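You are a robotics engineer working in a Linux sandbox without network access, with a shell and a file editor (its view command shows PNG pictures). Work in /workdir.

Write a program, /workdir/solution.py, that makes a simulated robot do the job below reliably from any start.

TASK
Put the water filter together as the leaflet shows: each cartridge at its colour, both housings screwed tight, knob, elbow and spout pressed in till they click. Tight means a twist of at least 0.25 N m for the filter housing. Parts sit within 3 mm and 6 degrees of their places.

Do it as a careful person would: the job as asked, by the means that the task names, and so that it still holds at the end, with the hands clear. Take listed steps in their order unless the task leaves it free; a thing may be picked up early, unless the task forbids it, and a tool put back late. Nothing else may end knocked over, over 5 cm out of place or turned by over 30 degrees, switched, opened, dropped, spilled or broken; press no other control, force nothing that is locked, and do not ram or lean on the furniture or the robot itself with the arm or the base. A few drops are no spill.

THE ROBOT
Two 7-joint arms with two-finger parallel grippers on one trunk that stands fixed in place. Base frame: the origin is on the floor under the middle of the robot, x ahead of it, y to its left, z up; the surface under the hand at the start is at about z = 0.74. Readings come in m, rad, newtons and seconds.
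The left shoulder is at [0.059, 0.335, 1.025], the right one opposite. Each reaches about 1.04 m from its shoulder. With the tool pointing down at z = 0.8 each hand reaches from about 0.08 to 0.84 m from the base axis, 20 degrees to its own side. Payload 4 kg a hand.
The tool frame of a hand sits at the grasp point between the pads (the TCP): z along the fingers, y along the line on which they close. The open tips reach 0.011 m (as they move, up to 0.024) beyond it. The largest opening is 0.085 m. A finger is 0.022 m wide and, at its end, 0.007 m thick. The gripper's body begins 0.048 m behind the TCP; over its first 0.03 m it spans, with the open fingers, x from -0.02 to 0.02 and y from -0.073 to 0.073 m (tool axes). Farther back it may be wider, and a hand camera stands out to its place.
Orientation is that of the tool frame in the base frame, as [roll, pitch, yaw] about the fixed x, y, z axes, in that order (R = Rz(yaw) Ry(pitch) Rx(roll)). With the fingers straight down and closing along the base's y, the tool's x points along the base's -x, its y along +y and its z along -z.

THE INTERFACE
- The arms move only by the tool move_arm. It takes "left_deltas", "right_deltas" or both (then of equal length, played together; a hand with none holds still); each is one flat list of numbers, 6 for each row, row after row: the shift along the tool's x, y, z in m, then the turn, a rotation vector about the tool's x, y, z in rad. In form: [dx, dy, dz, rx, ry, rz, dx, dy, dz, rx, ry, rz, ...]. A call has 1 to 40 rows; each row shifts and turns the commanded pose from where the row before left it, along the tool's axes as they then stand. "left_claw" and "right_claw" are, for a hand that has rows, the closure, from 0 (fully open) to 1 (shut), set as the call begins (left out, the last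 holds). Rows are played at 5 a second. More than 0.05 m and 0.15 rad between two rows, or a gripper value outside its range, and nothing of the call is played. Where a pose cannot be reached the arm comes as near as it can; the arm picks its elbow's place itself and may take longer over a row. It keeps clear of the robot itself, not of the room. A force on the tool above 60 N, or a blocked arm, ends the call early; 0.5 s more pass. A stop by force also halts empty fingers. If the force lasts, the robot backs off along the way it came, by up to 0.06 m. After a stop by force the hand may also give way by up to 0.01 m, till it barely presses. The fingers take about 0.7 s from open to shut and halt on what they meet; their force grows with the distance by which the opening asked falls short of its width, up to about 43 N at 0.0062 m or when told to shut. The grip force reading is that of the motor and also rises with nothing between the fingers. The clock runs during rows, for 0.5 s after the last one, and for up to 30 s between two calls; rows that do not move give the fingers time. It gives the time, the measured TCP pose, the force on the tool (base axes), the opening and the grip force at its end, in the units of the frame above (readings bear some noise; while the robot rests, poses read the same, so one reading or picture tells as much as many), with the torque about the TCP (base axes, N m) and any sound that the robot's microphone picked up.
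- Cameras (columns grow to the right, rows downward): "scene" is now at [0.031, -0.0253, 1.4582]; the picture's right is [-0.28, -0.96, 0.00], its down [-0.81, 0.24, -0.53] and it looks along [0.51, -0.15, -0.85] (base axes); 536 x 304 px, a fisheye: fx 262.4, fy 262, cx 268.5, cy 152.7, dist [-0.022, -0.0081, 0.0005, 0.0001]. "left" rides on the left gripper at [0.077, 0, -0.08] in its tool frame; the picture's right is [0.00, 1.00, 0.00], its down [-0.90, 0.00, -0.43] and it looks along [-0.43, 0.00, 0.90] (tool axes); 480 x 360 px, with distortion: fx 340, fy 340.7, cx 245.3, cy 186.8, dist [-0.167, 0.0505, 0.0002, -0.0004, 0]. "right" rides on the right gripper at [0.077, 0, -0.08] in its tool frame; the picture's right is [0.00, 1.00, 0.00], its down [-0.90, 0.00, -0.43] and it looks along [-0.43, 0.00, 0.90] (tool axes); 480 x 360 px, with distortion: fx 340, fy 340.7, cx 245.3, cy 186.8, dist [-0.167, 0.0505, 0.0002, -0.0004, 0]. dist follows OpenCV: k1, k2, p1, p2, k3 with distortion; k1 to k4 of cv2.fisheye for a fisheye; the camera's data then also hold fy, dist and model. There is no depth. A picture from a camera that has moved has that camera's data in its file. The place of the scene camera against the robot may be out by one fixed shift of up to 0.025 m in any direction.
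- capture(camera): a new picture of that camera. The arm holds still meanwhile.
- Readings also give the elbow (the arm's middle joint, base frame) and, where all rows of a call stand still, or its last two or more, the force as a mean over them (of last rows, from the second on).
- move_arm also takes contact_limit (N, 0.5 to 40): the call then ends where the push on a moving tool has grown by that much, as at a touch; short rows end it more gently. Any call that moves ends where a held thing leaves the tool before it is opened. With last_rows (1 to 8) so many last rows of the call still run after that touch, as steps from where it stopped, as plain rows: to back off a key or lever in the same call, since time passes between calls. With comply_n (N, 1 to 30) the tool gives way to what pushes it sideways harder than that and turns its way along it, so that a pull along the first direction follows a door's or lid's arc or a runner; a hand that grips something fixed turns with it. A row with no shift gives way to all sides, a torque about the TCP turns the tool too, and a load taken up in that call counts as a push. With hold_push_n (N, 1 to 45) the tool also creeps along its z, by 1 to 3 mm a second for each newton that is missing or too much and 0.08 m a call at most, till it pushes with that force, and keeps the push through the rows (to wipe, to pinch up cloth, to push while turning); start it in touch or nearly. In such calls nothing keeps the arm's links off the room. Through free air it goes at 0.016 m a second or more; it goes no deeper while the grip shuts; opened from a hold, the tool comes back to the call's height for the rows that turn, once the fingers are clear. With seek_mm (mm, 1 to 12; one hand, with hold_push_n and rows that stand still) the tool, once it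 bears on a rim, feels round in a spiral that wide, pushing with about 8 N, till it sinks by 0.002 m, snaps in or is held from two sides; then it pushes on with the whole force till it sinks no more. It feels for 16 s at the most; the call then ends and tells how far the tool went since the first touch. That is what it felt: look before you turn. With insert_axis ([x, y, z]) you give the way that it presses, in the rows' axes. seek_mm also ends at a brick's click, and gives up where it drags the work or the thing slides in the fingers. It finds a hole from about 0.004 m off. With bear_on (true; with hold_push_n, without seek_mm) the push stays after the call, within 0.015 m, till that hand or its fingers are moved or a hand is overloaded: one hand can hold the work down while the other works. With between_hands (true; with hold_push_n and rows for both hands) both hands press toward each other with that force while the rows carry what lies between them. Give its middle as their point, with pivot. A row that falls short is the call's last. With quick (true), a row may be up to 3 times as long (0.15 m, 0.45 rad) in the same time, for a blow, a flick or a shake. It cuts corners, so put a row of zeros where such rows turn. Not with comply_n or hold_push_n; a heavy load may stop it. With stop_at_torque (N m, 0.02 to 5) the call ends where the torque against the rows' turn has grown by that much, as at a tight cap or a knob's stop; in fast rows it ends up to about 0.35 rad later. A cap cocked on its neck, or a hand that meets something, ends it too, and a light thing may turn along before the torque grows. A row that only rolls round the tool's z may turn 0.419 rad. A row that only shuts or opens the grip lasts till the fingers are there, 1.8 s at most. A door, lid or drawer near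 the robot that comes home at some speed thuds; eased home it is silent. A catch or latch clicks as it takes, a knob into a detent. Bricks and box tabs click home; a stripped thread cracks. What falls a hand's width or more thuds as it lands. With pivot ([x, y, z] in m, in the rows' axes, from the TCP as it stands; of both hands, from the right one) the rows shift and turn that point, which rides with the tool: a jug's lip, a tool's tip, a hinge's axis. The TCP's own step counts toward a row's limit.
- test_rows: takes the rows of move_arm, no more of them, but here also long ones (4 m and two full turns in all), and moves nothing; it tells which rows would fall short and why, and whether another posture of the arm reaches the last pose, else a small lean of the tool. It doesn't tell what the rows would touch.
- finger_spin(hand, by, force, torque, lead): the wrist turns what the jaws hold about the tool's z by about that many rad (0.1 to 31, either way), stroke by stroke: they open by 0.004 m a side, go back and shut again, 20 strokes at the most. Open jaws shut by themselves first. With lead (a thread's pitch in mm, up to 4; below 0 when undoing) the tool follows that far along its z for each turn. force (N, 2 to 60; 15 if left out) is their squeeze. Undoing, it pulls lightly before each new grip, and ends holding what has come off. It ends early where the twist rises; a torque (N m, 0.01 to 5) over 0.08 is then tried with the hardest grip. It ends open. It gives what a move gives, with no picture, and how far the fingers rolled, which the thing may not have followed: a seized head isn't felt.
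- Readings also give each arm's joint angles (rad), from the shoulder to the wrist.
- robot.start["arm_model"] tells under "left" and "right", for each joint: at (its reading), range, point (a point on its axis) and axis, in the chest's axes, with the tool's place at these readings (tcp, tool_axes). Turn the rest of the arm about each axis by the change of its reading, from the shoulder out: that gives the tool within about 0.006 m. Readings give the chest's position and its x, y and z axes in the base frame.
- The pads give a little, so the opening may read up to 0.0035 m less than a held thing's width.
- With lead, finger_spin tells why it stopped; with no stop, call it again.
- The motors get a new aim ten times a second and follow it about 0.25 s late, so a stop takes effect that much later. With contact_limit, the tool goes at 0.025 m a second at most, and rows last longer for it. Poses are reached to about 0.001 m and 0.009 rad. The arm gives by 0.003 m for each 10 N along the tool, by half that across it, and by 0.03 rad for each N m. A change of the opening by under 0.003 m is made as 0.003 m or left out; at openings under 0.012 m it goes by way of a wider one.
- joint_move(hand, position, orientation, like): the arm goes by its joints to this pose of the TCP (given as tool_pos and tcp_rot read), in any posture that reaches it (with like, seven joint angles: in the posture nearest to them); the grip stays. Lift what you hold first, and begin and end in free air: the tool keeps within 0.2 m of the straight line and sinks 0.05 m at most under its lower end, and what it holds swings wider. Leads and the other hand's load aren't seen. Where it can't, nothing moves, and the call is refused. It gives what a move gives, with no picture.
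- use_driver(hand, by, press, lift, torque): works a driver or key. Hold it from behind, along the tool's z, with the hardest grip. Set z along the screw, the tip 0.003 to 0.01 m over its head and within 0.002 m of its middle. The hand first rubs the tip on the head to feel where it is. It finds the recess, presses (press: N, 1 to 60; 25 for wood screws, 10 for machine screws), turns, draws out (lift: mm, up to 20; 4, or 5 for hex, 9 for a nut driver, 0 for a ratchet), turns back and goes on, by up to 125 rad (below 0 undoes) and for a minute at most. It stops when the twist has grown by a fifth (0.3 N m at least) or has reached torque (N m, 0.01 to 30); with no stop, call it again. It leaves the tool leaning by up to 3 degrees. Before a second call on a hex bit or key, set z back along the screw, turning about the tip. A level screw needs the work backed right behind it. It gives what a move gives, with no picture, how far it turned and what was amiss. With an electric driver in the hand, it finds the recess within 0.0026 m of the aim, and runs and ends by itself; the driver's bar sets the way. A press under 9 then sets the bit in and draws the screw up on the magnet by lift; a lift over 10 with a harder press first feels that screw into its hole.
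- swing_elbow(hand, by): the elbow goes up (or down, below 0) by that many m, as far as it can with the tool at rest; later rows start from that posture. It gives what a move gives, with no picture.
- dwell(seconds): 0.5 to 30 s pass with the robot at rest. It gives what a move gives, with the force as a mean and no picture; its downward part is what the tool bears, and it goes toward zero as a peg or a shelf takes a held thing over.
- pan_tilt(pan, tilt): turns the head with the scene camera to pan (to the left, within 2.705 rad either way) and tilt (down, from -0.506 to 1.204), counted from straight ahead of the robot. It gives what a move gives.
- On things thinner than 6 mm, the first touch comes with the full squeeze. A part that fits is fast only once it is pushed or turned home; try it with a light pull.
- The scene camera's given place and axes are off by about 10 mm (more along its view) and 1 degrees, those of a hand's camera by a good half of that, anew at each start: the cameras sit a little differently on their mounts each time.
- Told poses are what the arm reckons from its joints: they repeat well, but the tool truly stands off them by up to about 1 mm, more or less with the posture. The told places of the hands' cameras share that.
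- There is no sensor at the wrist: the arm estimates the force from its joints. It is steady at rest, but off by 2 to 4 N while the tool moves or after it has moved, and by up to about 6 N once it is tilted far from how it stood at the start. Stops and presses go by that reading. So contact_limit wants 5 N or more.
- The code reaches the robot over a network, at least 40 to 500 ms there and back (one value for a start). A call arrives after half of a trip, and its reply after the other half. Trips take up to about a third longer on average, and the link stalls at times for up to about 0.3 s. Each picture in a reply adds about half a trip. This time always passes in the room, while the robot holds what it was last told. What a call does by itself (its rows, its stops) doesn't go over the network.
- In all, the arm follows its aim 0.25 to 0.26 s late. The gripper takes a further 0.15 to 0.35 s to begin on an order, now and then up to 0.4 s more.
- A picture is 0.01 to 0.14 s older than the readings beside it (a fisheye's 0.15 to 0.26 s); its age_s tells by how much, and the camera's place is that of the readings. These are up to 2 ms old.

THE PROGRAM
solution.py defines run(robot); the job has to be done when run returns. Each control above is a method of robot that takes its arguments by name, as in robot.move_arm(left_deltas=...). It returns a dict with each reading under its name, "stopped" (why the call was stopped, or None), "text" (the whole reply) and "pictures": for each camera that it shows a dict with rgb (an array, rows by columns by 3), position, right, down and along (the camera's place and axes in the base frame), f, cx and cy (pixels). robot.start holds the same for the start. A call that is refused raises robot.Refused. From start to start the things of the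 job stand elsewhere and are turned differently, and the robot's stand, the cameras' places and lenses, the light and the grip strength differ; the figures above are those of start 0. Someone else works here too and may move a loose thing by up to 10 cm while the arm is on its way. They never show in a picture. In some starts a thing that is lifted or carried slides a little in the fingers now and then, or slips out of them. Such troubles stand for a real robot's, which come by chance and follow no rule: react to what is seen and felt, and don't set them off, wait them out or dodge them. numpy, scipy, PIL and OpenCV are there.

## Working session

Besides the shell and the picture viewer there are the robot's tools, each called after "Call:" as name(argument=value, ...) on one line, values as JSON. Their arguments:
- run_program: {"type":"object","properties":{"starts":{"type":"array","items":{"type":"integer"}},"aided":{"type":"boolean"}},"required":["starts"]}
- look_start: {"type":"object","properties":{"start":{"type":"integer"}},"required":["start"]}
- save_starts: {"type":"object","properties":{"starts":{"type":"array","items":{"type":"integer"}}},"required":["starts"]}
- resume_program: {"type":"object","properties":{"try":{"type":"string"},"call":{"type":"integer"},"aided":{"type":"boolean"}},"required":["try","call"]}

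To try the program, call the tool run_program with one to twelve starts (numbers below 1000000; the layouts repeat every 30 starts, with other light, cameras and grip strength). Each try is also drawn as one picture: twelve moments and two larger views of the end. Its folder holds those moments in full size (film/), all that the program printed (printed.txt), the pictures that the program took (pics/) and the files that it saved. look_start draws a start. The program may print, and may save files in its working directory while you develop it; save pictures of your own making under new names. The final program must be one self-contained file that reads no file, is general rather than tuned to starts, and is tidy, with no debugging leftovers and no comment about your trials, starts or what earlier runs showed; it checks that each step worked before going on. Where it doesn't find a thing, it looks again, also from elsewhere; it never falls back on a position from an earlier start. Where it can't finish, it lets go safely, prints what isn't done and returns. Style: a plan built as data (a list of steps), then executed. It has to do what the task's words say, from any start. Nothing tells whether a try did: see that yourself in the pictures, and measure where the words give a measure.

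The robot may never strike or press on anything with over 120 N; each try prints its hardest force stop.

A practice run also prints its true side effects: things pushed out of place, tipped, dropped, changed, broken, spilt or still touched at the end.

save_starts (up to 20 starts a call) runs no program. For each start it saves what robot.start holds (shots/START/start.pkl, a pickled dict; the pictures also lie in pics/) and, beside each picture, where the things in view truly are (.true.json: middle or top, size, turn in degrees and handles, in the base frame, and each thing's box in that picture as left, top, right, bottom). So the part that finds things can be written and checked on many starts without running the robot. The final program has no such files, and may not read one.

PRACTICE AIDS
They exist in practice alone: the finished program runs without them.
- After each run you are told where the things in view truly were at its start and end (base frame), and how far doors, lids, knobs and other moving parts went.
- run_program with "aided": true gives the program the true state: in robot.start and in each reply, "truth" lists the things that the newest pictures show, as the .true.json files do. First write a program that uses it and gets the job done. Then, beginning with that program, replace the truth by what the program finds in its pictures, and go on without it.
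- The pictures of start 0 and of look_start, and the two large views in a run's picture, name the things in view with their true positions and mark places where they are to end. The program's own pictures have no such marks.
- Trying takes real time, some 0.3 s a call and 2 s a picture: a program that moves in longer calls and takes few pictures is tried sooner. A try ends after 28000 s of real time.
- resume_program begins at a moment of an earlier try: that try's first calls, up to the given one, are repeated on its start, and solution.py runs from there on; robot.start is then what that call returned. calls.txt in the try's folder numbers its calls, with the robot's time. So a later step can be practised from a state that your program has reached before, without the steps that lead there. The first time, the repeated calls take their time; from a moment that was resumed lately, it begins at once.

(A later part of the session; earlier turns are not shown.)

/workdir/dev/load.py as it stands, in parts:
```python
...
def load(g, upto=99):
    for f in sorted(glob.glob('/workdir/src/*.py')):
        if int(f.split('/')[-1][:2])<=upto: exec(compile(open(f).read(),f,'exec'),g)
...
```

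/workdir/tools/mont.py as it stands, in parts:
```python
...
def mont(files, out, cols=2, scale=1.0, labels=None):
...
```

Call:
run_program(starts=[15,16,17,18,19,21,22,23,24,25,26,27], aided=true)

```text
start 15: the program ran to its end; ended at 78 s after 40 calls; force stops 0; side effects: none; picture: runs/012_start15/film.png
truly, at the start (base frame, m): sealing ring middle [0.749, -0.265, 0.761], turned 90.0 degrees; pleated cartridge middle [0.672, -0.213, 0.798], turned -88.0 degrees; centring ring middle [0.614, -0.195, 0.756], turned 6.0 degrees; sealing ring middle [0.749, -0.18, 0.761], turned 90.0 degrees; resin cartridge middle [0.689, -0.28, 0.798], turned -100.0 degrees; centring ring middle [0.872, -0.149, 0.744], turned 132.0 degrees; filter housing middle [0.574, 0.165, 0.808], turned 90.0 degrees; filter housing middle [0.586, 0.28, 0.776], turned -179.0 degrees; swan neck spout middle [0.674, 0.2, 0.817], turned 90.0 degrees; inlet elbow middle [0.831, 0.212, 0.748], turned -89.0 degrees; valve knob middle [0.734, 0.277, 0.762], turned 121.0 degrees; water filter leaflet middle [0.39, -0.025, 0.873], turned 89.0 degrees; filter base middle [0.639, -0.01, 0.784], turned 90.0 degrees; filter parts board middle [0.659, -0.01, 0.754], turned 90.0 degrees; teal t-shirt middle [0.543, -0.478, 0.776], its own corners (two of the hem, then the upper outer ends) [[0.539, -0.399, 0.745], [0.547, -0.471, 0.745], [0.445, -0.527, 0.745], [0.62, -0.423, 0.745]], the middle of its top edge [0.52, -0.562, 0.749], 21% lying open
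truly, at the end (base frame, m): sealing ring middle [0.749, -0.265, 0.761], turned 90.0 degrees; pleated cartridge middle [0.672, -0.213, 0.798], turned -88.0 degrees; centring ring middle [0.614, -0.195, 0.756], turned 6.0 degrees; sealing ring middle [0.749, -0.18, 0.761], turned 90.0 degrees; resin cartridge middle [0.689, -0.28, 0.798], turned -100.0 degrees; centring ring middle [0.872, -0.149, 0.744], turned 132.0 degrees; filter housing middle [0.574, 0.165, 0.808], turned 90.0 degrees; filter housing middle [0.586, 0.28, 0.776], turned -179.0 degrees; swan neck spout middle [0.674, 0.2, 0.817], turned 90.0 degrees; inlet elbow middle [0.831, 0.212, 0.748], turned -89.0 degrees; valve knob middle [0.734, 0.277, 0.762], turned 121.0 degrees; teal t-shirt middle [0.543, -0.478, 0.776], its own corners (two of the hem, then the upper outer ends) [[0.539, -0.399, 0.745], [0.547, -0.471, 0.745], [0.445, -0.527, 0.745], [0.62, -0.423, 0.745]], the middle of its top edge [0.52, -0.562, 0.749], 21% lying open; ironing tray middle [0.534, -0.475, 0.755], turned 180.0 degrees

start 16: the program ran to its end; ended at 79 s after 43 calls; force stops 0; side effects: none; picture: runs/012_start16/film.png
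truly, at the start (base frame, m): sealing ring middle [0.749, -0.165, 0.761], turned 90.0 degrees; pleated cartridge middle [0.676, -0.117, 0.798], turned 81.0 degrees; centring ring middle [0.485, -0.19, 0.744], turned -134.0 degrees; sealing ring middle [0.749, -0.08, 0.761], turned 90.0 degrees; resin cartridge middle [0.691, -0.174, 0.798], turned -77.0 degrees; centring ring middle [0.54, -0.071, 0.756], turned 28.0 degrees; filter housing middle [0.574, 0.265, 0.808], turned 90.0 degrees; filter housing middle [0.489, 0.356, 0.769], turned -157.0 degrees; swan neck spout middle [0.674, 0.3, 0.817], turned 90.0 degrees; inlet elbow middle [0.791, 0.304, 0.76], turned -37.0 degrees; valve knob middle [0.776, 0.36, 0.762], turned 13.0 degrees; teal t-shirt middle [0.543, -0.378, 0.776], its own corners (two of the hem, then the upper outer ends) [[0.539, -0.299, 0.745], [0.547, -0.371, 0.745], [0.445, -0.427, 0.745], [0.62, -0.323, 0.745]], the middle of its top edge [0.52, -0.462, 0.749], 21% lying open; water filter leaflet middle [0.394, 0.09, 0.873], turned 90.0 degrees; ironing tray middle [0.534, -0.375, 0.755], turned 180.0 degrees; filter base middle [0.639, 0.09, 0.784], turned 90.0 degrees; filter parts board middle [0.659, 0.09, 0.754], turned 90.0 degrees
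truly, at the end (base frame, m): sealing ring middle [0.749, -0.165, 0.761], turned 90.0 degrees; pleated cartridge middle [0.676, -0.117, 0.798], turned 81.0 degrees; centring ring middle [0.485, -0.19, 0.744], turned -134.0 degrees; sealing ring middle [0.749, -0.08, 0.761], turned 90.0 degrees; resin cartridge middle [0.691, -0.174, 0.798], turned -77.0 degrees; centring ring middle [0.54, -0.071, 0.756], turned 28.0 degrees; filter housing middle [0.574, 0.265, 0.808], turned 90.0 degrees; filter housing middle [0.489, 0.356, 0.769], turned -157.0 degrees; swan neck spout middle [0.674, 0.3, 0.817], turned 90.0 degrees; inlet elbow middle [0.791, 0.304, 0.76], turned -37.0 degrees; valve knob middle [0.776, 0.36, 0.762], turned 13.0 degrees; teal t-shirt middle [0.543, -0.378, 0.776], its own corners (two of the hem, then the upper outer ends) [[0.539, -0.299, 0.745], [0.547, -0.371, 0.745], [0.445, -0.427, 0.745], [0.62, -0.323, 0.745]], the middle of its top edge [0.52, -0.462, 0.749], 21% lying open; ironing tray middle [0.534, -0.375, 0.755], turned 180.0 degrees

start 17: the program ran to its end; ended at 93 s after 43 calls; force stops 0; side effects: none; picture: runs/012_start17/film.png
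truly, at the start (base frame, m): sealing ring middle [0.749, -0.265, 0.761], turned 90.0 degrees; pleated cartridge middle [0.592, -0.197, 0.798], turned 53.0 degrees; centring ring middle [0.567, -0.305, 0.756], turned 173.0 degrees; sealing ring middle [0.749, -0.18, 0.761], turned 90.0 degrees; resin cartridge middle [0.648, -0.293, 0.798], turned 133.0 degrees; centring ring middle [0.75, 0.028, 0.756], turned -27.0 degrees; filter housing middle [0.574, 0.165, 0.808], turned 90.0 degrees; filter housing middle [0.492, 0.274, 0.773], turned 107.0 degrees; swan neck spout middle [0.674, 0.2, 0.817], turned 90.0 degrees; inlet elbow middle [0.789, 0.211, 0.76], turned -61.0 degrees; valve knob middle [0.778, 0.277, 0.762], turned 75.0 degrees; water filter leaflet middle [0.394, -0.01, 0.873], turned 90.0 degrees; filter base middle [0.639, -0.01, 0.784], turned 90.0 degrees; filter parts board middle [0.659, -0.01, 0.754], turned 90.0 degrees; teal t-shirt middle [0.543, -0.478, 0.776], its own corners (two of the hem, then the upper outer ends) [[0.539, -0.399, 0.745], [0.547, -0.471, 0.745], [0.445, -0.527, 0.745], [0.62, -0.423, 0.745]], the middle of its top edge [0.52, -0.562, 0.749], 21% lying open; ironing tray middle [0.534, -0.475, 0.755], turned 180.0 degrees
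truly, at the end (base frame, m): sealing ring middle [0.749, -0.265, 0.761], turned 90.0 degrees; pleated cartridge middle [0.592, -0.197, 0.798], turned 53.0 degrees; centring ring middle [0.567, -0.305, 0.756], turned 173.0 degrees; sealing ring middle [0.749, -0.18, 0.761], turned 90.0 degrees; resin cartridge middle [0.648, -0.293, 0.798], turned 133.0 degrees; centring ring middle [0.75, 0.028, 0.756], turned -27.0 degrees; filter housing middle [0.574, 0.165, 0.808], turned 90.0 degrees; filter housing middle [0.492, 0.274, 0.773], turned 107.0 degrees; swan neck spout middle [0.674, 0.2, 0.817], turned 90.0 degrees; inlet elbow middle [0.789, 0.211, 0.76], turned -61.0 degrees; valve knob middle [0.778, 0.277, 0.762], turned 75.0 degrees; teal t-shirt middle [0.543, -0.478, 0.776], its own corners (two of the hem, then the upper outer ends) [[0.539, -0.399, 0.745], [0.547, -0.471, 0.745], [0.445, -0.527, 0.745], [0.62, -0.423, 0.745]], the middle of its top edge [0.52, -0.562, 0.749], 21% lying open; ironing tray middle [0.534, -0.475, 0.755], turned 180.0 degrees

start 18: the program ran to its end; ended at 105 s after 43 calls; force stops 0; side effects: none; picture: runs/012_start18/film.png
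truly, at the start (base frame, m): sealing ring middle [0.749, -0.265, 0.761], turned 90.0 degrees; pleated cartridge middle [0.61, -0.218, 0.798], turned -122.0 degrees; centring ring middle [0.783, -0.118, 0.756], turned -90.0 degrees; sealing ring middle [0.749, -0.18, 0.761], turned 90.0 degrees; resin cartridge middle [0.681, -0.293, 0.798], turned 130.0 degrees; centring ring middle [0.562, -0.313, 0.755], turned -109.0 degrees; filter housing middle [0.574, 0.165, 0.808], turned 90.0 degrees; filter housing middle [0.574, 0.25, 0.808], turned 90.0 degrees; swan neck spout middle [0.674, 0.2, 0.817], turned 90.0 degrees; inlet elbow middle [0.816, 0.2, 0.752], turned -21.0 degrees; water filter leaflet middle [0.398, -0.026, 0.873], turned 92.0 degrees; filter base middle [0.639, -0.01, 0.784], turned 90.0 degrees; teal t-shirt middle [0.543, -0.478, 0.776], its own corners (two of the hem, then the upper outer ends) [[0.539, -0.399, 0.745], [0.547, -0.471, 0.745], [0.445, -0.527, 0.745], [0.62, -0.423, 0.745]], the middle of its top edge [0.52, -0.562, 0.749], 21% lying open; filter parts board middle [0.659, -0.01, 0.754], turned 90.0 degrees; ironing tray middle [0.534, -0.475, 0.755], turned 180.0 degrees
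truly, at the end (base frame, m): sealing ring middle [0.749, -0.265, 0.761], turned 90.0 degrees; pleated cartridge middle [0.61, -0.218, 0.798], turned -122.0 degrees; centring ring middle [0.783, -0.118, 0.756], turned -90.0 degrees; sealing ring middle [0.749, -0.18, 0.761], turned 90.0 degrees; resin cartridge middle [0.681, -0.293, 0.798], turned 130.0 degrees; centring ring middle [0.562, -0.313, 0.755], turned -109.0 degrees; filter housing middle [0.574, 0.165, 0.808], turned 90.0 degrees; filter housing middle [0.574, 0.25, 0.808], turned 90.0 degrees; swan neck spout middle [0.674, 0.2, 0.817], turned 90.0 degrees; inlet elbow middle [0.816, 0.2, 0.752], turned -21.0 degrees; valve knob middle [0.73, 0.251, 0.762], turned -77.0 degrees; teal t-shirt middle [0.543, -0.478, 0.776], its own corners (two of the hem, then the upper outer ends) [[0.539, -0.399, 0.745], [0.547, -0.471, 0.745], [0.445, -0.527, 0.745], [0.62, -0.423, 0.745]], the middle of its top edge [0.52, -0.562, 0.749], 21% lying open; ironing tray middle [0.534, -0.475, 0.755], turned 180.0 degrees

start 19: the program ran to its end; ended at 77 s after 41 calls; force stops 0; side effects: none; picture: runs/012_start19/film.png
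truly, at the start (base frame, m): sealing ring middle [0.749, -0.265, 0.761], turned 90.0 degrees; pleated cartridge middle [0.606, -0.222, 0.798], turned 5.0 degrees; centring ring middle [0.819, -0.345, 0.744], turned 109.0 degrees; sealing ring middle [0.749, -0.18, 0.761], turned 90.0 degrees; resin cartridge middle [0.613, -0.278, 0.798], turned -159.0 degrees; centring ring middle [0.863, -0.1, 0.744], turned 153.0 degrees; filter housing middle [0.574, 0.165, 0.808], turned 90.0 degrees; filter housing middle [0.476, 0.234, 0.767], turned -156.0 degrees; swan neck spout middle [0.674, 0.2, 0.817], turned 90.0 degrees; inlet elbow middle [0.713, 0.189, 0.76], turned 76.0 degrees; valve knob middle [0.775, 0.233, 0.762], turned 13.0 degrees; water filter leaflet middle [0.392, -0.019, 0.873], turned 92.0 degrees; filter base middle [0.639, -0.01, 0.784], turned 90.0 degrees; filter parts board middle [0.659, -0.01, 0.754], turned 90.0 degrees; teal t-shirt middle [0.543, -0.478, 0.776], its own corners (two of the hem, then the upper outer ends) [[0.539, -0.399, 0.745], [0.547, -0.471, 0.745], [0.445, -0.527, 0.745], [0.62, -0.423, 0.745]], the middle of its top edge [0.52, -0.562, 0.749], 21% lying open
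truly, at the end (base frame, m): sealing ring middle [0.749, -0.265, 0.761], turned 90.0 degrees; pleated cartridge middle [0.606, -0.222, 0.798], turned 5.0 degrees; centring ring middle [0.819, -0.345, 0.744], turned 109.0 degrees; sealing ring middle [0.749, -0.18, 0.761], turned 90.0 degrees; resin cartridge middle [0.613, -0.278, 0.798], turned -159.0 degrees; centring ring middle [0.863, -0.1, 0.744], turned 153.0 degrees; filter housing middle [0.574, 0.165, 0.808], turned 90.0 degrees; filter housing middle [0.476, 0.234, 0.767], turned -156.0 degrees; swan neck spout middle [0.674, 0.2, 0.817], turned 90.0 degrees; inlet elbow middle [0.713, 0.189, 0.76], turned 76.0 degrees; valve knob middle [0.775, 0.233, 0.762], turned 13.0 degrees; teal t-shirt middle [0.543, -0.478, 0.776], its own corners (two of the hem, then the upper outer ends) [[0.539, -0.399, 0.745], [0.547, -0.471, 0.745], [0.445, -0.527, 0.745], [0.62, -0.423, 0.745]], the middle of its top edge [0.52, -0.562, 0.749], 21% lying open; ironing tray middle [0.534, -0.475, 0.755], turned 180.0 degrees

start 21: the program ran to its end; ended at 92 s after 43 calls; force stops 0; side effects: none; picture: runs/012_start21/film.png
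truly, at the start (base frame, m): sealing ring middle [0.749, -0.265, 0.761], turned 90.0 degrees; pleated cartridge middle [0.664, -0.18, 0.798], turned 90.0 degrees; centring ring middle [0.554, -0.28, 0.756], turned 19.0 degrees; sealing ring middle [0.749, -0.18, 0.761], turned 90.0 degrees; resin cartridge middle [0.682, -0.298, 0.798], turned 90.0 degrees; centring ring middle [0.604, -0.203, 0.756], turned 174.0 degrees; filter housing middle [0.541, 0.165, 0.778], turned -104.0 degrees; filter housing middle [0.597, 0.246, 0.777], turned -35.0 degrees; swan neck spout middle [0.674, 0.2, 0.817], turned 90.0 degrees; inlet elbow middle [0.741, 0.182, 0.776], turned -177.0 degrees; valve knob middle [0.817, 0.227, 0.75], turned 107.0 degrees; water filter leaflet middle [0.394, -0.01, 0.873], turned 90.0 degrees; filter base middle [0.639, -0.01, 0.784], turned 90.0 degrees; filter parts board middle [0.659, -0.01, 0.754], turned 90.0 degrees; teal t-shirt middle [0.543, -0.478, 0.776], its own corners (two of the hem, then the upper outer ends) [[0.539, -0.399, 0.745], [0.547, -0.471, 0.745], [0.445, -0.527, 0.745], [0.62, -0.423, 0.745]], the middle of its top edge [0.52, -0.562, 0.749], 21% lying open; ironing tray middle [0.534, -0.475, 0.755], turned 180.0 degrees
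truly, at the end (base frame, m): sealing ring middle [0.749, -0.265, 0.761], turned 90.0 degrees; pleated cartridge middle [0.664, -0.18, 0.798], turned 90.0 degrees; centring ring middle [0.554, -0.28, 0.756], turned 19.0 degrees; sealing ring middle [0.749, -0.18, 0.761], turned 90.0 degrees; resin cartridge middle [0.682, -0.298, 0.798], turned 90.0 degrees; centring ring middle [0.604, -0.203, 0.756], turned 174.0 degrees; filter housing middle [0.541, 0.165, 0.778], turned -104.0 degrees; filter housing middle [0.597, 0.246, 0.777], turned -35.0 degrees; swan neck spout middle [0.674, 0.2, 0.817], turned 90.0 degrees; inlet elbow middle [0.741, 0.182, 0.776], turned -177.0 degrees; valve knob middle [0.817, 0.227, 0.75], turned 107.0 degrees; teal t-shirt middle [0.543, -0.478, 0.776], its own corners (two of the hem, then the upper outer ends) [[0.539, -0.399, 0.745], [0.547, -0.471, 0.745], [0.445, -0.527, 0.745], [0.62, -0.423, 0.745]], the middle of its top edge [0.52, -0.562, 0.749], 21% lying open; ironing tray middle [0.534, -0.475, 0.755], turned 180.0 degrees

start 22: the program ran to its end; ended at 91 s after 42 calls; force stops 0; side effects: none; picture: runs/012_start22/film.png
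truly, at the start (base frame, m): sealing ring middle [0.749, -0.215, 0.761], turned 90.0 degrees; pleated cartridge middle [0.664, -0.13, 0.798], turned 90.0 degrees; centring ring middle [0.595, -0.143, 0.756], turned 169.0 degrees; sealing ring middle [0.749, -0.13, 0.761], turned 90.0 degrees; resin cartridge middle [0.663, -0.297, 0.781], turned -49.0 degrees; centring ring middle [0.731, -0.006, 0.756], turned -86.0 degrees; filter housing middle [0.574, 0.215, 0.808], turned 90.0 degrees; filter housing middle [0.542, 0.3, 0.777], turned 45.0 degrees; swan neck spout middle [0.674, 0.25, 0.817], turned 90.0 degrees; inlet elbow middle [0.794, 0.261, 0.76], turned -26.0 degrees; valve knob middle [0.719, 0.326, 0.762], turned 85.0 degrees; water filter leaflet middle [0.393, 0.028, 0.873], turned 92.0 degrees; filter base middle [0.639, 0.04, 0.784], turned 90.0 degrees; filter parts board middle [0.659, 0.04, 0.754], turned 90.0 degrees; teal t-shirt middle [0.543, -0.429, 0.776], its own corners (two of the hem, then the upper outer ends) [[0.539, -0.349, 0.745], [0.547, -0.422, 0.745], [0.445, -0.478, 0.745], [0.62, -0.374, 0.745]], the middle of its top edge [0.52, -0.513, 0.749], 21% lying open; ironing tray middle [0.534, -0.425, 0.755], turned 180.0 degrees
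truly, at the end (base frame, m): sealing ring middle [0.749, -0.215, 0.761], turned 90.0 degrees; pleated cartridge middle [0.664, -0.13, 0.798], turned 90.0 degrees; centring ring middle [0.595, -0.143, 0.756], turned 169.0 degrees; sealing ring middle [0.749, -0.13, 0.761], turned 90.0 degrees; resin cartridge middle [0.663, -0.297, 0.781], turned -49.0 degrees; centring ring middle [0.731, -0.006, 0.756], turned -86.0 degrees; filter housing middle [0.574, 0.215, 0.808], turned 90.0 degrees; filter housing middle [0.542, 0.3, 0.777], turned 45.0 degrees; swan neck spout middle [0.674, 0.25, 0.817], turned 90.0 degrees; inlet elbow middle [0.794, 0.261, 0.76], turned -26.0 degrees; valve knob middle [0.719, 0.326, 0.762], turned 85.0 degrees; teal t-shirt middle [0.543, -0.429, 0.776], its own corners (two of the hem, then the upper outer ends) [[0.539, -0.349, 0.745], [0.547, -0.422, 0.745], [0.445, -0.478, 0.745], [0.62, -0.374, 0.745]], the middle of its top edge [0.52, -0.513, 0.749], 21% lying open; ironing tray middle [0.534, -0.425, 0.755], turned 180.0 degrees

start 23: the program ran to its end; ended at 94 s after 44 calls; force stops 0; side effects: none; picture: runs/012_start23/film.png
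truly, at the start (base frame, m): sealing ring middle [0.601, 0.215, 0.761], turned -90.0 degrees; pleated cartridge middle [0.686, 0.13, 0.798], turned -90.0 degrees; centring ring middle [0.489, 0.114, 0.744], turned -60.0 degrees; sealing ring middle [0.601, 0.13, 0.761], turned -90.0 degrees; resin cartridge middle [0.739, 0.296, 0.781], turned 154.0 degrees; centring ring middle [0.816, 0.205, 0.756], turned -6.0 degrees; filter housing middle [0.776, -0.215, 0.808], turned -90.0 degrees; filter housing middle [0.759, -0.303, 0.777], turned 9.0 degrees; swan neck spout middle [0.676, -0.25, 0.817], turned -90.0 degrees; inlet elbow middle [0.535, -0.224, 0.752], turned -63.0 degrees; valve knob middle [0.563, -0.315, 0.762], turned 33.0 degrees; filter base middle [0.711, -0.04, 0.784], turned -90.0 degrees; filter parts board middle [0.691, -0.04, 0.754], turned -90.0 degrees
truly, at the end (base frame, m): sealing ring middle [0.601, 0.215, 0.761], turned -90.0 degrees; pleated cartridge middle [0.686, 0.13, 0.798], turned -90.0 degrees; centring ring middle [0.489, 0.114, 0.744], turned -60.0 degrees; sealing ring middle [0.601, 0.13, 0.761], turned -90.0 degrees; resin cartridge middle [0.739, 0.296, 0.781], turned 154.0 degrees; centring ring middle [0.816, 0.205, 0.756], turned -6.0 degrees; filter housing middle [0.776, -0.215, 0.808], turned -90.0 degrees; filter housing middle [0.759, -0.303, 0.777], turned 9.0 degrees; swan neck spout middle [0.676, -0.25, 0.817], turned -90.0 degrees; inlet elbow middle [0.535, -0.224, 0.752], turned -63.0 degrees; valve knob middle [0.563, -0.315, 0.762], turned 33.0 degrees

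start 24: the program ran to its end; ended at 93 s after 44 calls; force stops 0; side effects: none; picture: runs/012_start24/film.png
truly, at the start (base frame, m): sealing ring middle [0.749, -0.315, 0.761], turned 90.0 degrees; pleated cartridge middle [0.639, -0.256, 0.798], turned 160.0 degrees; centring ring middle [0.527, -0.341, 0.756], turned -95.0 degrees; sealing ring middle [0.749, -0.23, 0.761], turned 90.0 degrees; resin cartridge middle [0.689, -0.331, 0.798], turned -180.0 degrees; centring ring middle [0.634, -0.344, 0.756], turned -166.0 degrees; filter housing middle [0.574, 0.115, 0.808], turned 90.0 degrees; filter housing middle [0.38, 0.299, 0.766], turned -25.0 degrees; swan neck spout middle [0.674, 0.15, 0.817], turned 90.0 degrees; inlet elbow middle [0.718, 0.104, 0.76], turned 150.0 degrees; valve knob middle [0.78, 0.168, 0.762], turned 170.0 degrees; teal t-shirt middle [0.543, -0.528, 0.776], its own corners (two of the hem, then the upper outer ends) [[0.539, -0.449, 0.745], [0.547, -0.521, 0.745], [0.445, -0.577, 0.745], [0.62, -0.473, 0.745]], the middle of its top edge [0.52, -0.612, 0.749], 21% lying open; water filter leaflet middle [0.394, -0.06, 0.873], turned 90.0 degrees; ironing tray middle [0.534, -0.525, 0.755], turned 180.0 degrees; filter base middle [0.639, -0.06, 0.784], turned 90.0 degrees; filter parts board middle [0.659, -0.06, 0.754], turned 90.0 degrees
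truly, at the end (base frame, m): sealing ring middle [0.749, -0.315, 0.761], turned 90.0 degrees; pleated cartridge middle [0.639, -0.256, 0.798], turned 160.0 degrees; centring ring middle [0.527, -0.341, 0.756], turned -95.0 degrees; sealing ring middle [0.749, -0.23, 0.761], turned 90.0 degrees; resin cartridge middle [0.689, -0.331, 0.798], turned -180.0 degrees; centring ring middle [0.634, -0.344, 0.756], turned -166.0 degrees; filter housing middle [0.574, 0.115, 0.808], turned 90.0 degrees; filter housing middle [0.38, 0.299, 0.766], turned -25.0 degrees; swan neck spout middle [0.674, 0.15, 0.817], turned 90.0 degrees; inlet elbow middle [0.718, 0.104, 0.76], turned 150.0 degrees; valve knob middle [0.78, 0.168, 0.762], turned 170.0 degrees; teal t-shirt middle [0.543, -0.528, 0.776], its own corners (two of the hem, then the upper outer ends) [[0.539, -0.449, 0.745], [0.547, -0.521, 0.745], [0.445, -0.577, 0.745], [0.62, -0.473, 0.745]], the middle of its top edge [0.52, -0.612, 0.749], 21% lying open; ironing tray middle [0.534, -0.525, 0.755], turned 180.0 degrees

start 25: the program ran to its end; ended at 100 s after 43 calls; force stops 0; side effects: none; picture: runs/012_start25/film.png
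truly, at the start (base frame, m): sealing ring middle [0.749, -0.365, 0.761], turned 90.0 degrees; pleated cartridge middle [0.664, -0.28, 0.798], turned 90.0 degrees; centring ring middle [0.609, -0.385, 0.756], turned -79.0 degrees; sealing ring middle [0.749, -0.28, 0.761], turned 90.0 degrees; resin cartridge middle [0.673, -0.447, 0.782], turned 69.0 degrees; centring ring middle [0.779, -0.163, 0.756], turned -153.0 degrees; filter housing middle [0.56, 0.076, 0.777], turned -120.0 degrees; filter housing middle [0.557, 0.18, 0.777], turned -134.0 degrees; swan neck spout middle [0.674, 0.1, 0.817], turned 90.0 degrees; inlet elbow middle [0.716, 0.071, 0.76], turned 82.0 degrees; valve knob middle [0.713, 0.164, 0.762], turned -67.0 degrees; water filter leaflet middle [0.389, -0.133, 0.873], turned 89.0 degrees; filter base middle [0.639, -0.11, 0.784], turned 90.0 degrees; filter parts board middle [0.659, -0.11, 0.754], turned 90.0 degrees; teal t-shirt middle [0.543, -0.579, 0.776], its own corners (two of the hem, then the upper outer ends) [[0.539, -0.5, 0.745], [0.547, -0.572, 0.745], [0.444, -0.628, 0.745], [0.62, -0.525, 0.745]], the middle of its top edge [0.519, -0.663, 0.749], 21% lying open
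truly, at the end (base frame, m): sealing ring middle [0.749, -0.365, 0.761], turned 90.0 degrees; pleated cartridge middle [0.664, -0.28, 0.798], turned 90.0 degrees; centring ring middle [0.609, -0.385, 0.756], turned -79.0 degrees; sealing ring middle [0.749, -0.28, 0.761], turned 90.0 degrees; resin cartridge middle [0.673, -0.447, 0.782], turned 69.0 degrees; centring ring middle [0.779, -0.163, 0.756], turned -153.0 degrees; filter housing middle [0.56, 0.076, 0.777], turned -120.0 degrees; filter housing middle [0.557, 0.18, 0.777], turned -134.0 degrees; swan neck spout middle [0.674, 0.1, 0.817], turned 90.0 degrees; inlet elbow middle [0.716, 0.071, 0.76], turned 82.0 degrees; valve knob middle [0.713, 0.164, 0.762], turned -67.0 degrees; teal t-shirt middle [0.543, -0.579, 0.776], its own corners (two of the hem, then the upper outer ends) [[0.539, -0.5, 0.745], [0.547, -0.572, 0.745], [0.444, -0.628, 0.745], [0.62, -0.525, 0.745]], the middle of its top edge [0.519, -0.663, 0.749], 21% lying open; ironing tray middle [0.534, -0.576, 0.755], turned 180.0 degrees; water filter leaflet middle [0.389, -0.133, 0.873], turned 89.0 degrees

start 26: the program ran to its end; ended at 97 s after 43 calls; force stops 0; side effects: none; picture: runs/012_start26/film.png
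truly, at the start (base frame, m): sealing ring middle [0.749, -0.265, 0.761], turned 90.0 degrees; pleated cartridge middle [0.631, -0.191, 0.798], turned 105.0 degrees; centring ring middle [0.495, -0.283, 0.744], turned 129.0 degrees; sealing ring middle [0.749, -0.18, 0.761], turned 90.0 degrees; resin cartridge middle [0.593, -0.29, 0.798], turned 68.0 degrees; centring ring middle [0.79, -0.109, 0.756], turned -132.0 degrees; filter housing middle [0.574, 0.165, 0.808], turned 90.0 degrees; filter housing middle [0.457, 0.238, 0.765], turned -124.0 degrees; swan neck spout middle [0.674, 0.2, 0.817], turned 90.0 degrees; inlet elbow middle [0.754, 0.172, 0.776], turned 90.0 degrees; valve knob middle [0.768, 0.234, 0.762], turned 117.0 degrees; water filter leaflet middle [0.38, -0.015, 0.873], turned 90.0 degrees; teal t-shirt middle [0.543, -0.478, 0.776], its own corners (two of the hem, then the upper outer ends) [[0.539, -0.399, 0.745], [0.547, -0.471, 0.745], [0.445, -0.527, 0.745], [0.62, -0.423, 0.745]], the middle of its top edge [0.52, -0.562, 0.749], 21% lying open; filter base middle [0.639, -0.01, 0.784], turned 90.0 degrees; ironing tray middle [0.534, -0.475, 0.755], turned 180.0 degrees; filter parts board middle [0.659, -0.01, 0.754], turned 90.0 degrees
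truly, at the end (base frame, m): sealing ring middle [0.749, -0.265, 0.761], turned 90.0 degrees; pleated cartridge middle [0.631, -0.191, 0.798], turned 105.0 degrees; centring ring middle [0.495, -0.283, 0.744], turned 129.0 degrees; sealing ring middle [0.749, -0.18, 0.761], turned 90.0 degrees; resin cartridge middle [0.593, -0.29, 0.798], turned 68.0 degrees; centring ring middle [0.79, -0.109, 0.756], turned -132.0 degrees; filter housing middle [0.574, 0.165, 0.808], turned 90.0 degrees; filter housing middle [0.457, 0.238, 0.765], turned -124.0 degrees; swan neck spout middle [0.674, 0.2, 0.817], turned 90.0 degrees; inlet elbow middle [0.754, 0.172, 0.776], turned 90.0 degrees; valve knob middle [0.768, 0.234, 0.762], turned 117.0 degrees; teal t-shirt middle [0.543, -0.478, 0.776], its own corners (two of the hem, then the upper outer ends) [[0.539, -0.399, 0.745], [0.547, -0.471, 0.745], [0.445, -0.527, 0.745], [0.62, -0.423, 0.745]], the middle of its top edge [0.52, -0.562, 0.749], 21% lying open; ironing tray middle [0.534, -0.475, 0.755], turned 180.0 degrees

start 27: the program ran to its end; ended at 108 s after 44 calls; force stops 0; side effects: none; picture: runs/012_start27/film.png
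truly, at the start (base frame, m): sealing ring middle [0.601, 0.215, 0.761], turned -90.0 degrees; pleated cartridge middle [0.716, 0.163, 0.798], turned -64.0 degrees; centring ring middle [0.611, 0.291, 0.744], turned -26.0 degrees; sealing ring middle [0.601, 0.13, 0.761], turned -90.0 degrees; resin cartridge middle [0.727, 0.297, 0.782], turned 13.0 degrees; centring ring middle [0.808, 0.264, 0.754], turned -88.0 degrees; filter housing middle [0.776, -0.215, 0.808], turned -90.0 degrees; filter housing middle [0.774, -0.285, 0.777], turned -98.0 degrees; swan neck spout middle [0.676, -0.25, 0.817], turned -90.0 degrees; inlet elbow middle [0.534, -0.239, 0.757], turned 174.0 degrees; valve knob middle [0.621, -0.276, 0.762], turned -170.0 degrees
truly, at the end (base frame, m): sealing ring middle [0.601, 0.215, 0.761], turned -90.0 degrees; pleated cartridge middle [0.716, 0.163, 0.798], turned -64.0 degrees; centring ring middle [0.611, 0.291, 0.744], turned -26.0 degrees; sealing ring middle [0.601, 0.13, 0.761], turned -90.0 degrees; resin cartridge middle [0.727, 0.297, 0.782], turned 13.0 degrees; centring ring middle [0.808, 0.264, 0.754], turned -88.0 degrees; filter housing middle [0.776, -0.215, 0.808], turned -90.0 degrees; filter housing middle [0.774, -0.285, 0.777], turned -98.0 degrees; swan neck spout middle [0.676, -0.25, 0.817], turned -90.0 degrees; inlet elbow middle [0.534, -0.239, 0.757], turned 174.0 degrees; valve knob middle [0.621, -0.276, 0.762], turned -170.0 degrees
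```

Call:
run_program(starts=[28,29], aided=true)

```text
start 28: the program ran to its end; ended at 100 s after 42 calls; force stops 0; side effects: none; picture: runs/013_start28/film.png
truly, at the start (base frame, m): sealing ring middle [0.551, 0.265, 0.761], turned -90.0 degrees; pleated cartridge middle [0.617, 0.189, 0.798], turned 10.0 degrees; centring ring middle [0.723, 0.299, 0.756], turned -6.0 degrees; sealing ring middle [0.551, 0.18, 0.761], turned -90.0 degrees; resin cartridge middle [0.694, 0.224, 0.798], turned 51.0 degrees; centring ring middle [0.534, -0.032, 0.756], turned -178.0 degrees; filter housing middle [0.726, -0.165, 0.808], turned -90.0 degrees; filter housing middle [0.762, -0.248, 0.777], turned 128.0 degrees; swan neck spout middle [0.626, -0.2, 0.817], turned -90.0 degrees; inlet elbow middle [0.526, -0.227, 0.76], turned 30.0 degrees; valve knob middle [0.482, -0.275, 0.75], turned 34.0 degrees; filter base middle [0.661, 0.01, 0.784], turned -90.0 degrees; filter parts board middle [0.641, 0.01, 0.754], turned -90.0 degrees; teal t-shirt middle [0.756, 0.478, 0.776], its own corners (two of the hem, then the upper outer ends) [[0.761, 0.399, 0.745], [0.753, 0.471, 0.745], [0.855, 0.528, 0.745], [0.68, 0.424, 0.745]], the middle of its top edge [0.779, 0.562, 0.749], 21% lying open
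truly, at the end (base frame, m): sealing ring middle [0.551, 0.265, 0.761], turned -90.0 degrees; pleated cartridge middle [0.617, 0.189, 0.798], turned 10.0 degrees; centring ring middle [0.723, 0.299, 0.756], turned -6.0 degrees; sealing ring middle [0.551, 0.18, 0.761], turned -90.0 degrees; resin cartridge middle [0.694, 0.224, 0.798], turned 51.0 degrees; centring ring middle [0.534, -0.032, 0.756], turned -178.0 degrees; filter housing middle [0.726, -0.165, 0.808], turned -90.0 degrees; filter housing middle [0.762, -0.248, 0.777], turned 128.0 degrees; swan neck spout middle [0.626, -0.2, 0.817], turned -90.0 degrees; inlet elbow middle [0.526, -0.227, 0.76], turned 30.0 degrees; valve knob middle [0.482, -0.275, 0.75], turned 34.0 degrees

start 29: the program ran to its end; ended at 79 s after 42 calls; force stops 0; side effects: none; picture: runs/013_start29/film.png
truly, at the start (base frame, m): sealing ring middle [0.749, -0.265, 0.761], turned 90.0 degrees; pleated cartridge middle [0.664, -0.18, 0.798], turned 90.0 degrees; centring ring middle [0.597, -0.313, 0.755], turned -133.0 degrees; sealing ring middle [0.749, -0.18, 0.761], turned 90.0 degrees; resin cartridge middle [0.664, -0.304, 0.798], turned -17.0 degrees; centring ring middle [0.541, -0.098, 0.756], turned -107.0 degrees; filter housing middle [0.611, 0.226, 0.777], turned 109.0 degrees; filter housing middle [0.497, 0.243, 0.769], turned 11.0 degrees; swan neck spout middle [0.674, 0.2, 0.817], turned 90.0 degrees; inlet elbow middle [0.731, 0.213, 0.76], turned -50.0 degrees; valve knob middle [0.789, 0.243, 0.762], turned -94.0 degrees; water filter leaflet middle [0.394, -0.01, 0.873], turned 90.0 degrees; filter base middle [0.639, -0.01, 0.784], turned 90.0 degrees; teal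 t-shirt middle [0.543, -0.478, 0.776], its own corners (two of the hem, then the upper outer ends) [[0.539, -0.399, 0.745], [0.547, -0.471, 0.745], [0.445, -0.527, 0.745], [0.62, -0.423, 0.745]], the middle of its top edge [0.52, -0.562, 0.749], 21% lying open; ironing tray middle [0.534, -0.475, 0.755], turned 180.0 degrees; filter parts board middle [0.659, -0.01, 0.754], turned 90.0 degrees
truly, at the end (base frame, m): sealing ring middle [0.749, -0.265, 0.761], turned 90.0 degrees; pleated cartridge middle [0.664, -0.18, 0.798], turned 90.0 degrees; centring ring middle [0.597, -0.313, 0.755], turned -133.0 degrees; sealing ring middle [0.749, -0.18, 0.761], turned 90.0 degrees; resin cartridge middle [0.664, -0.304, 0.798], turned -17.0 degrees; centring ring middle [0.541, -0.098, 0.756], turned -107.0 degrees; filter housing middle [0.611, 0.226, 0.777], turned 109.0 degrees; filter housing middle [0.497, 0.243, 0.769], turned 11.0 degrees; swan neck spout middle [0.674, 0.2, 0.817], turned 90.0 degrees; inlet elbow middle [0.731, 0.213, 0.76], turned -50.0 degrees; valve knob middle [0.789, 0.243, 0.762], turned -94.0 degrees; teal t-shirt middle [0.543, -0.478, 0.776], its own corners (two of the hem, then the upper outer ends) [[0.539, -0.399, 0.745], [0.547, -0.471, 0.745], [0.445, -0.527, 0.745], [0.62, -0.423, 0.745]], the middle of its top edge [0.52, -0.562, 0.749], 21% lying open; ironing tray middle [0.534, -0.475, 0.755], turned 180.0 degrees
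```

```bash
cd /workdir; mkdir -p data; for d in runs/01[0-3]_start*; do k=${d##*start}; ln -sf ../$d/shots.pkl data/$k.pkl; done; ls data | wc -l; grep -lE "REFUSED|NO POSE" runs/01[0-3]*/log.txt; du -sh runs; cat dev/load.py tools/mont.py; python3 - <<'E'
import pickle
d=pickle.load(open('data/3.pkl','rb'))
print([(s['side'],s['tag']) for s in d['shots']])
for t in d['shots'][2]['truth']: print(t)
E
```

```text
30
873M	runs
import glob, pickle, numpy as np, cv2, sys
sys.path.insert(0,'/workdir/tools')
from mont import mont
def load(g, upto=99):
    for f in sorted(glob.glob('/workdir/src/*.py')):
        if int(f.split('/')[-1][:2])<=upto: exec(compile(open(f).read(),f,'exec'),g)
def overlay(view, matches, scale=2, rgb=None):
    im=cv2.resize(np.clip(view.rgb if rgb is None else rgb,0,255).astype(np.uint8)[...,::-1],None,fx=scale,fy=scale,interpolation=cv2.INTER_CUBIC)
    for m in matches:
        for t,o,n,s in zip(m.targets,m.offsets,m.normals,m.sure):
            p=(t-o*n+0.5)*scale-0.5
            cv2.circle(im,tuple(np.round(p*8).astype(int)),8,(0,255,0) if abs(o)<1 and s>0.3 else (0,0,255),-1,cv2.LINE_AA,3)
    return im
import sys, cv2, numpy as np
def mont(files, out, cols=2, scale=1.0, labels=None):
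    ims=[]
    for i,f in enumerate(files):
        im=cv2.imread(f) if isinstance(f,str) else f
        im=cv2.resize(im,None,fx=scale,fy=scale,interpolation=cv2.INTER_CUBIC)
        lab=labels[i] if labels else (f[-32:] if isinstance(f,str) else str(i))
        cv2.putText(im,lab,(4,14),0,0.45,(0,255,255),1)
        ims.append(im)
    h=max(i.shape[0] for i in ims); w=max(i.shape[1] for i in ims)
    rows=(len(ims)+cols-1)//cols
    M=np.zeros((rows*h,cols*w,3),np.uint8)
    for k,im in enumerate(ims):
        M[k//cols*h:k//cols*h+im.shape[0],k%cols*w:k%cols*w+im.shape[1]]=im
    cv2.imwrite(out,M)
if __name__=='__main__':
    mont(sys.argv[4:],sys.argv[1],int(sys.argv[2]),float(sys.argv[3]))
[('left', 'start'), ('right', 'start'), ('left', 'wide'), ('left', 'wide'), ('left', 'wide'), ('right', 'wide'), ('right', 'wide'), ('right', 'wide'), ('left', 'side'), ('left', 'side'), ('left', 'close'), ('left', 'close'), ('left', 'close'), ('left', 'park'), ('right', 'side'), ('right', 'side'), ('right', 'close'), ('right', 'close'), ('right', 'close'), ('right', 'park'), ('right', 'hand'), ('right', 'hand'), ('right', 'hand')]
{'name': 'sealing ring', 'centre': [0.749, -0.315, 0.761], 'size': [0.052, 0.051, 0.004], 'yaw': 90.0, 'tilt': 0, 'foot_top_z': [0.759, 0.763]}
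{'name': 'pleated cartridge', 'centre': [0.64, -0.257, 0.798], 'size': [0.034, 0.034, 0.092], 'yaw': 2.0, 'tilt': 0, 'foot_top_z': [0.752, 0.844]}
{'name': 'centring ring', 'centre': [0.533, -0.264, 0.756], 'size': [0.042, 0.041, 0.008], 'yaw': -25.0, 'tilt': 0, 'foot_top_z': [0.752, 0.76]}
{'name': 'sealing ring', 'centre': [0.749, -0.23, 0.761], 'size': [0.052, 0.051, 0.004], 'yaw': 90.0, 'tilt': 0, 'foot_top_z': [0.759, 0.763]}
{'name': 'resin cartridge', 'centre': [0.68, -0.397, 0.781], 'size': [0.034, 0.034, 0.092], 'yaw': 165.0, 'tilt': 61, 'foot_top_z': [0.738, 0.824]}
{'name': 'centring ring', 'centre': [0.867, -0.191, 0.744], 'size': [0.042, 0.041, 0.008], 'yaw': 99.0, 'tilt': 0, 'foot_top_z': [0.74, 0.748]}
{'name': 'filter housing', 'centre': [0.574, 0.115, 0.808], 'size': [0.053, 0.052, 0.112], 'yaw': 90.0, 'tilt': 0, 'foot_top_z': [0.752, 0.864]}
{'name': 'filter housing', 'centre': [0.574, 0.2, 0.808], 'size': [0.053, 0.052, 0.112], 'yaw': 90.0, 'tilt': 0, 'foot_top_z': [0.752, 0.864]}
{'name': 'swan neck spout', 'centre': [0.674, 0.15, 0.817], 'size': [0.061, 0.018, 0.128], 'yaw': 90.0, 'tilt': 4, 'foot_top_z': [0.751, 0.883]}
{'name': 'inlet elbow', 'centre': [0.791, 0.16, 0.755], 'size': [0.034, 0.018, 0.044], 'yaw': 82.0, 'tilt': 91, 'foot_top_z': [0.736, 0.774]}
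{'name': 'valve knob', 'centre': [0.763, 0.221, 0.762], 'size': [0.026, 0.026, 0.02], 'yaw': -154.0, 'tilt': 0, 'foot_top_z': [0.752, 0.772]}
{'name': 'teal t-shirt', 'centre': [0.543, -0.529, 0.776], 'corners': [[0.643, -0.458, 0.747], [0.593, -0.427, 0.748], [0.425, -0.576, 0.752], [0.498, -0.628, 0.746]], 'top_z': 0.854, 'own_corners': [[0.539, -0.45, 0.745], [0.547, -0.522, 0.745], [0.444, -0.578, 0.745], [0.62, -0.474, 0.745]], 'lies_open': 0.21, 'neck': [0.519, -0.613, 0.749]}
{'name': 'ironing tray', 'centre': [0.534, -0.526, 0.755], 'size': [0.3, 0.23, 0.03], 'yaw': 180.0, 'tilt': 0, 'foot_top_z': [0.74, 0.77]}
{'name': 'water filter leaflet', 'centre': [0.394, -0.06, 0.873], 'size': [0.42, 0.193, 0.265], 'yaw': 90.0, 'tilt': 0, 'foot_top_z': [0.74, 1.005]}
{'name': 'filter base', 'centre': [0.639, -0.06, 0.784], 'size': [0.25, 0.1, 0.064], 'yaw': 90.0, 'tilt': 0, 'foot_top_z': [0.752, 0.816]}
{'name': 'filter parts board', 'centre': [0.659, -0.06, 0.754], 'size': [0.6, 0.28, 0.028], 'yaw': 90.0, 'tilt': 0, 'foot_top_z': [0.74, 0.768]}
```

```bash
cd /workdir; cat > /tmp/a.py <<'E'
import pickle,sys
sys.path.insert(0,'tools'); from mont import mont
k=sys.argv[1]; tags=sys.argv[2].split(',')
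d=pickle.load(open(f'data/{k}.pkl','rb'))
S=[(i,s) for i,s in enumerate(d['shots']) if s['tag'] in tags]
mont([s['pic']['rgb'][...,::-1].copy() for i,s in S],'v/a.png',int(sys.argv[3]),float(sys.argv[4]),[f"{i} {s['side']} {s['tag']}" for i,s in S])
E
cp /tmp/a.py dev/show.py; python3 dev/show.py 3 wide,side,close 4 0.9; cat dev/geo.py | head -80
```

```text
from load import *
load(globals(),50)
P0=dict(top=44,bx=45,by=12,br=21,bh=56,sr=5,sh=75,px=105,py=12,pr=11,ph=60,ox=105,oy=20,orr=11,oh=60,vx=105,vy=-28,vr=9,vh=50,tr=3.5,th=62,
 lx=45,ly=-34,lw=26,lh=9,Bw=300,By0=-160,By1=120,Bh=12,kx=190,ky=-115,kw=13,kh=28,jx=185,jy=-35,barw=28,bart=6,barh=19,RR=23.7,Rt=4,
 fx=11,fin=0,fout=7,ftip=11,flen=37.5,fr=5)
def station(P):
    globals().update(P)
    s=block((-125,-50,12),(125,50,top),WHITE,0)+block((lx-lw,ly-lh,top),(lx+lw,ly+lh,top+.2),ORANGE)
    for x in (-bx,bx): s+=post(x,by,top,bh,br,DARK)+post(x,by,bh,sh,sr,DARK,edges=LIMBS)
    s+=post(-px,py,top,ph,pr,BLUE)+post(ox,oy,top,oh,orr,STEEL)+post(vx,vy,top,vh,vr,STEEL)+post(vx,vy,vh,th,tr,STEEL,edges=LIMBS)
    s+=block((-Bw,By0,0),(Bw,By1,Bh-.4),WOOD,0)+block((-Bw,By0,Bh-.4),(Bw,By1,Bh),MAT)
    for x,y in((kx,ky),(jx,jy)): s+=block((x-kw,y-kw,Bh),(x+kw,y+kw,kh),WOOD)
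    for x in (-255,-170):
        s+=block((x-barw,-110-bart,Bh),(x+barw,-110+bart,barh),WOOD)+bend((x,-110,21),(1,0,0),(0,1,0),RR,np.arange(24)*np.pi/12,Rt,RED)
    return Solids(s)
def tip(w): return np.sqrt(57.5**2-(37-(85.4-w)/2)**2)-44
def fingers(P,w):
    s=[]; t=P['ftip']+tip(w)
    for g in (-1,1):
        a,b,r=g*(w/2+P['fin']),g*(w/2+P['fout']),P['fr']
        s+=block((-P['fx'],a,t-P['flen']),(P['fx'],b,t-r),BLACK)+block((r-P['fx'],a,t-2*r),(P['fx']-r,b,t),BLACK)
        for e in (-1,1): s+=rod((e*(P['fx']-r),a,t-r),(e*(P['fx']-r),b,t-r),r,BLACK)
        s+=block((-8,g*(w/2+7),t-40),(8,g*(w/2+15),t-6),BLACK,0)+block((-20,g*(w/2+2),t-70),(20,g*(w/2+35),t-37),BLACK,0)
    return Solids(s)
MOUNT=pose(np.column_stack([[0,1,0],unit([-0.9026,0,-0.4306]),unit([-0.4306,0,0.9026])]),[0.077,0,-0.08])
groups=[]
for st,o,yaw in ((0,(0.661,0.01),-90),(3,(0.639,-0.06),90),(28,(0.661,0.01),-90)):
    sh_=pickle.load(open(f'/workdir/runs/005_start{st}/shots.pkl','rb'))
    for h in ('left','right'):
        cam=None; vs=[]
        for c,r in sh_:
            if c!=h: continue
            pic=r['pictures'][h]; cam=cam or Camera(pic); v=View(cam,pic); v.tool=v.told@inverse(MOUNT); v.w=r['state'][h+'_gripper_width']*1000
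            v.hands=fingers(P0,v.w).at(v.tool); vs.append(v)
        groups.append(dict(st=st,h=h,cam=cam,views=vs,S=pose(about(2,np.radians(yaw)),[*o,0.74]),x=np.zeros(10)))
def moved(m,A,B):
    k=m.solid; loc=np.einsum('nij,nj->ni',inverse(A.T[k]),np.c_[m.points,np.ones(len(k))])[:,:3]
    r=np.where(A.box[k,None],B.size[k]/np.maximum(A.size[k],1e-9),np.c_[B.size[k,0]/A.size[k,0],B.size[k,0]/A.size[k,0],B.size[k,2]/A.size[k,2]])
    return np.einsum('nij,nj->ni',B.T[k],np.c_[loc*r,np.ones(len(k))])[:,:3]
def Sof(g,x): return nudged(g['S'],[x[6],x[7],x[8],0,0,x[9]])
if __name__=='__main__':
  P=dict(P0); keys=list(P); dp=np.zeros(len(keys))
  for it,(reach,free) in enumerate([(14,0),(12,0),(9,0),(7,0),(7,1),(6,1),(5,1),(4,1),(3,1),(3,1),(2,1),(2,1)]):
    A=station(P); ms=[]
    for gi,g in enumerate(groups):
        g['cam'].correction=nudged(np.eye(4),g['x'][:6])
        for v in g['views']:
            F=fingers(P,v.w); v.hands=F.at(v.tool)
            ms.append((gi,Match(v,A,Sof(g,g['x']),[],reach),None))
            hh=v.hands; v.hands=[]; m=Match(v,F,v.tool,[],reach*1.5); v.hands=hh; m.weights*=0.3*(m.points[:,2]>-0.015); ms.append((gi,m,F))
    n=10*len(groups)
    cache={}
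    def res(x):
        key=x[n:].tobytes()
        if key not in cache:
            Q={k:P0[k]+1000*d for k,d in zip(keys,x[n:])}; B=station(Q)
            cache[key]=[moved(m,A,B) if F is None else moved(m,F,fingers(Q,m.view.w)) for gi,m,F in ms]
        out=[]
        for (gi,m,F),pts in zip(ms,cache[key]):
            xx=x[10*gi:10*gi+10]; k2=(key,id(m),xx.tobytes())
            if k2 not in cache:
                C=nudged(m.view.told,xx[:6]); T=Sof(groups[gi],xx) if F is None else m.view.tool
                cache[k2]=np.sum((m.view.camera.project(apply(inverse(C)@T,pts))-m.targets)*m.normals,axis=1)
            out.append(cache[k2])
        return np.concatenate(out)
    x=np.r_[np.concatenate([g['x'] for g in groups]),dp]
    sp=np.r_[np.tile([.006]*3+[.01]*3+[.001]*3+[.002],len(groups)),[0.003 if free and k not in ('top','bx','by') else 1e-7 for k in keys]]
    W=np.concatenate([m.weights for _,m,_ in ms])
    x=least_squares(res,W,x,sp,reach*0.5)
    for gi,g in enumerate(groups): g['x']=x[10*gi:10*gi+10]
    dp=x[n:]; P={k:P0[k]+1000*d for k,d in zip(keys,dp)}
    print(it,np.median(np.abs(res(x))[W>0]).round(3),flush=True)
  print({k:round(float(v),2) for k,v in P.items()})
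  for g in groups: print(g['st'],g['h'],np.round(g['x']*1000,1))
  pickle.dump((P,[(g['st'],g['h'],g['x']) for g in groups]),open('/workdir/dev/geo.pkl','wb'))
```

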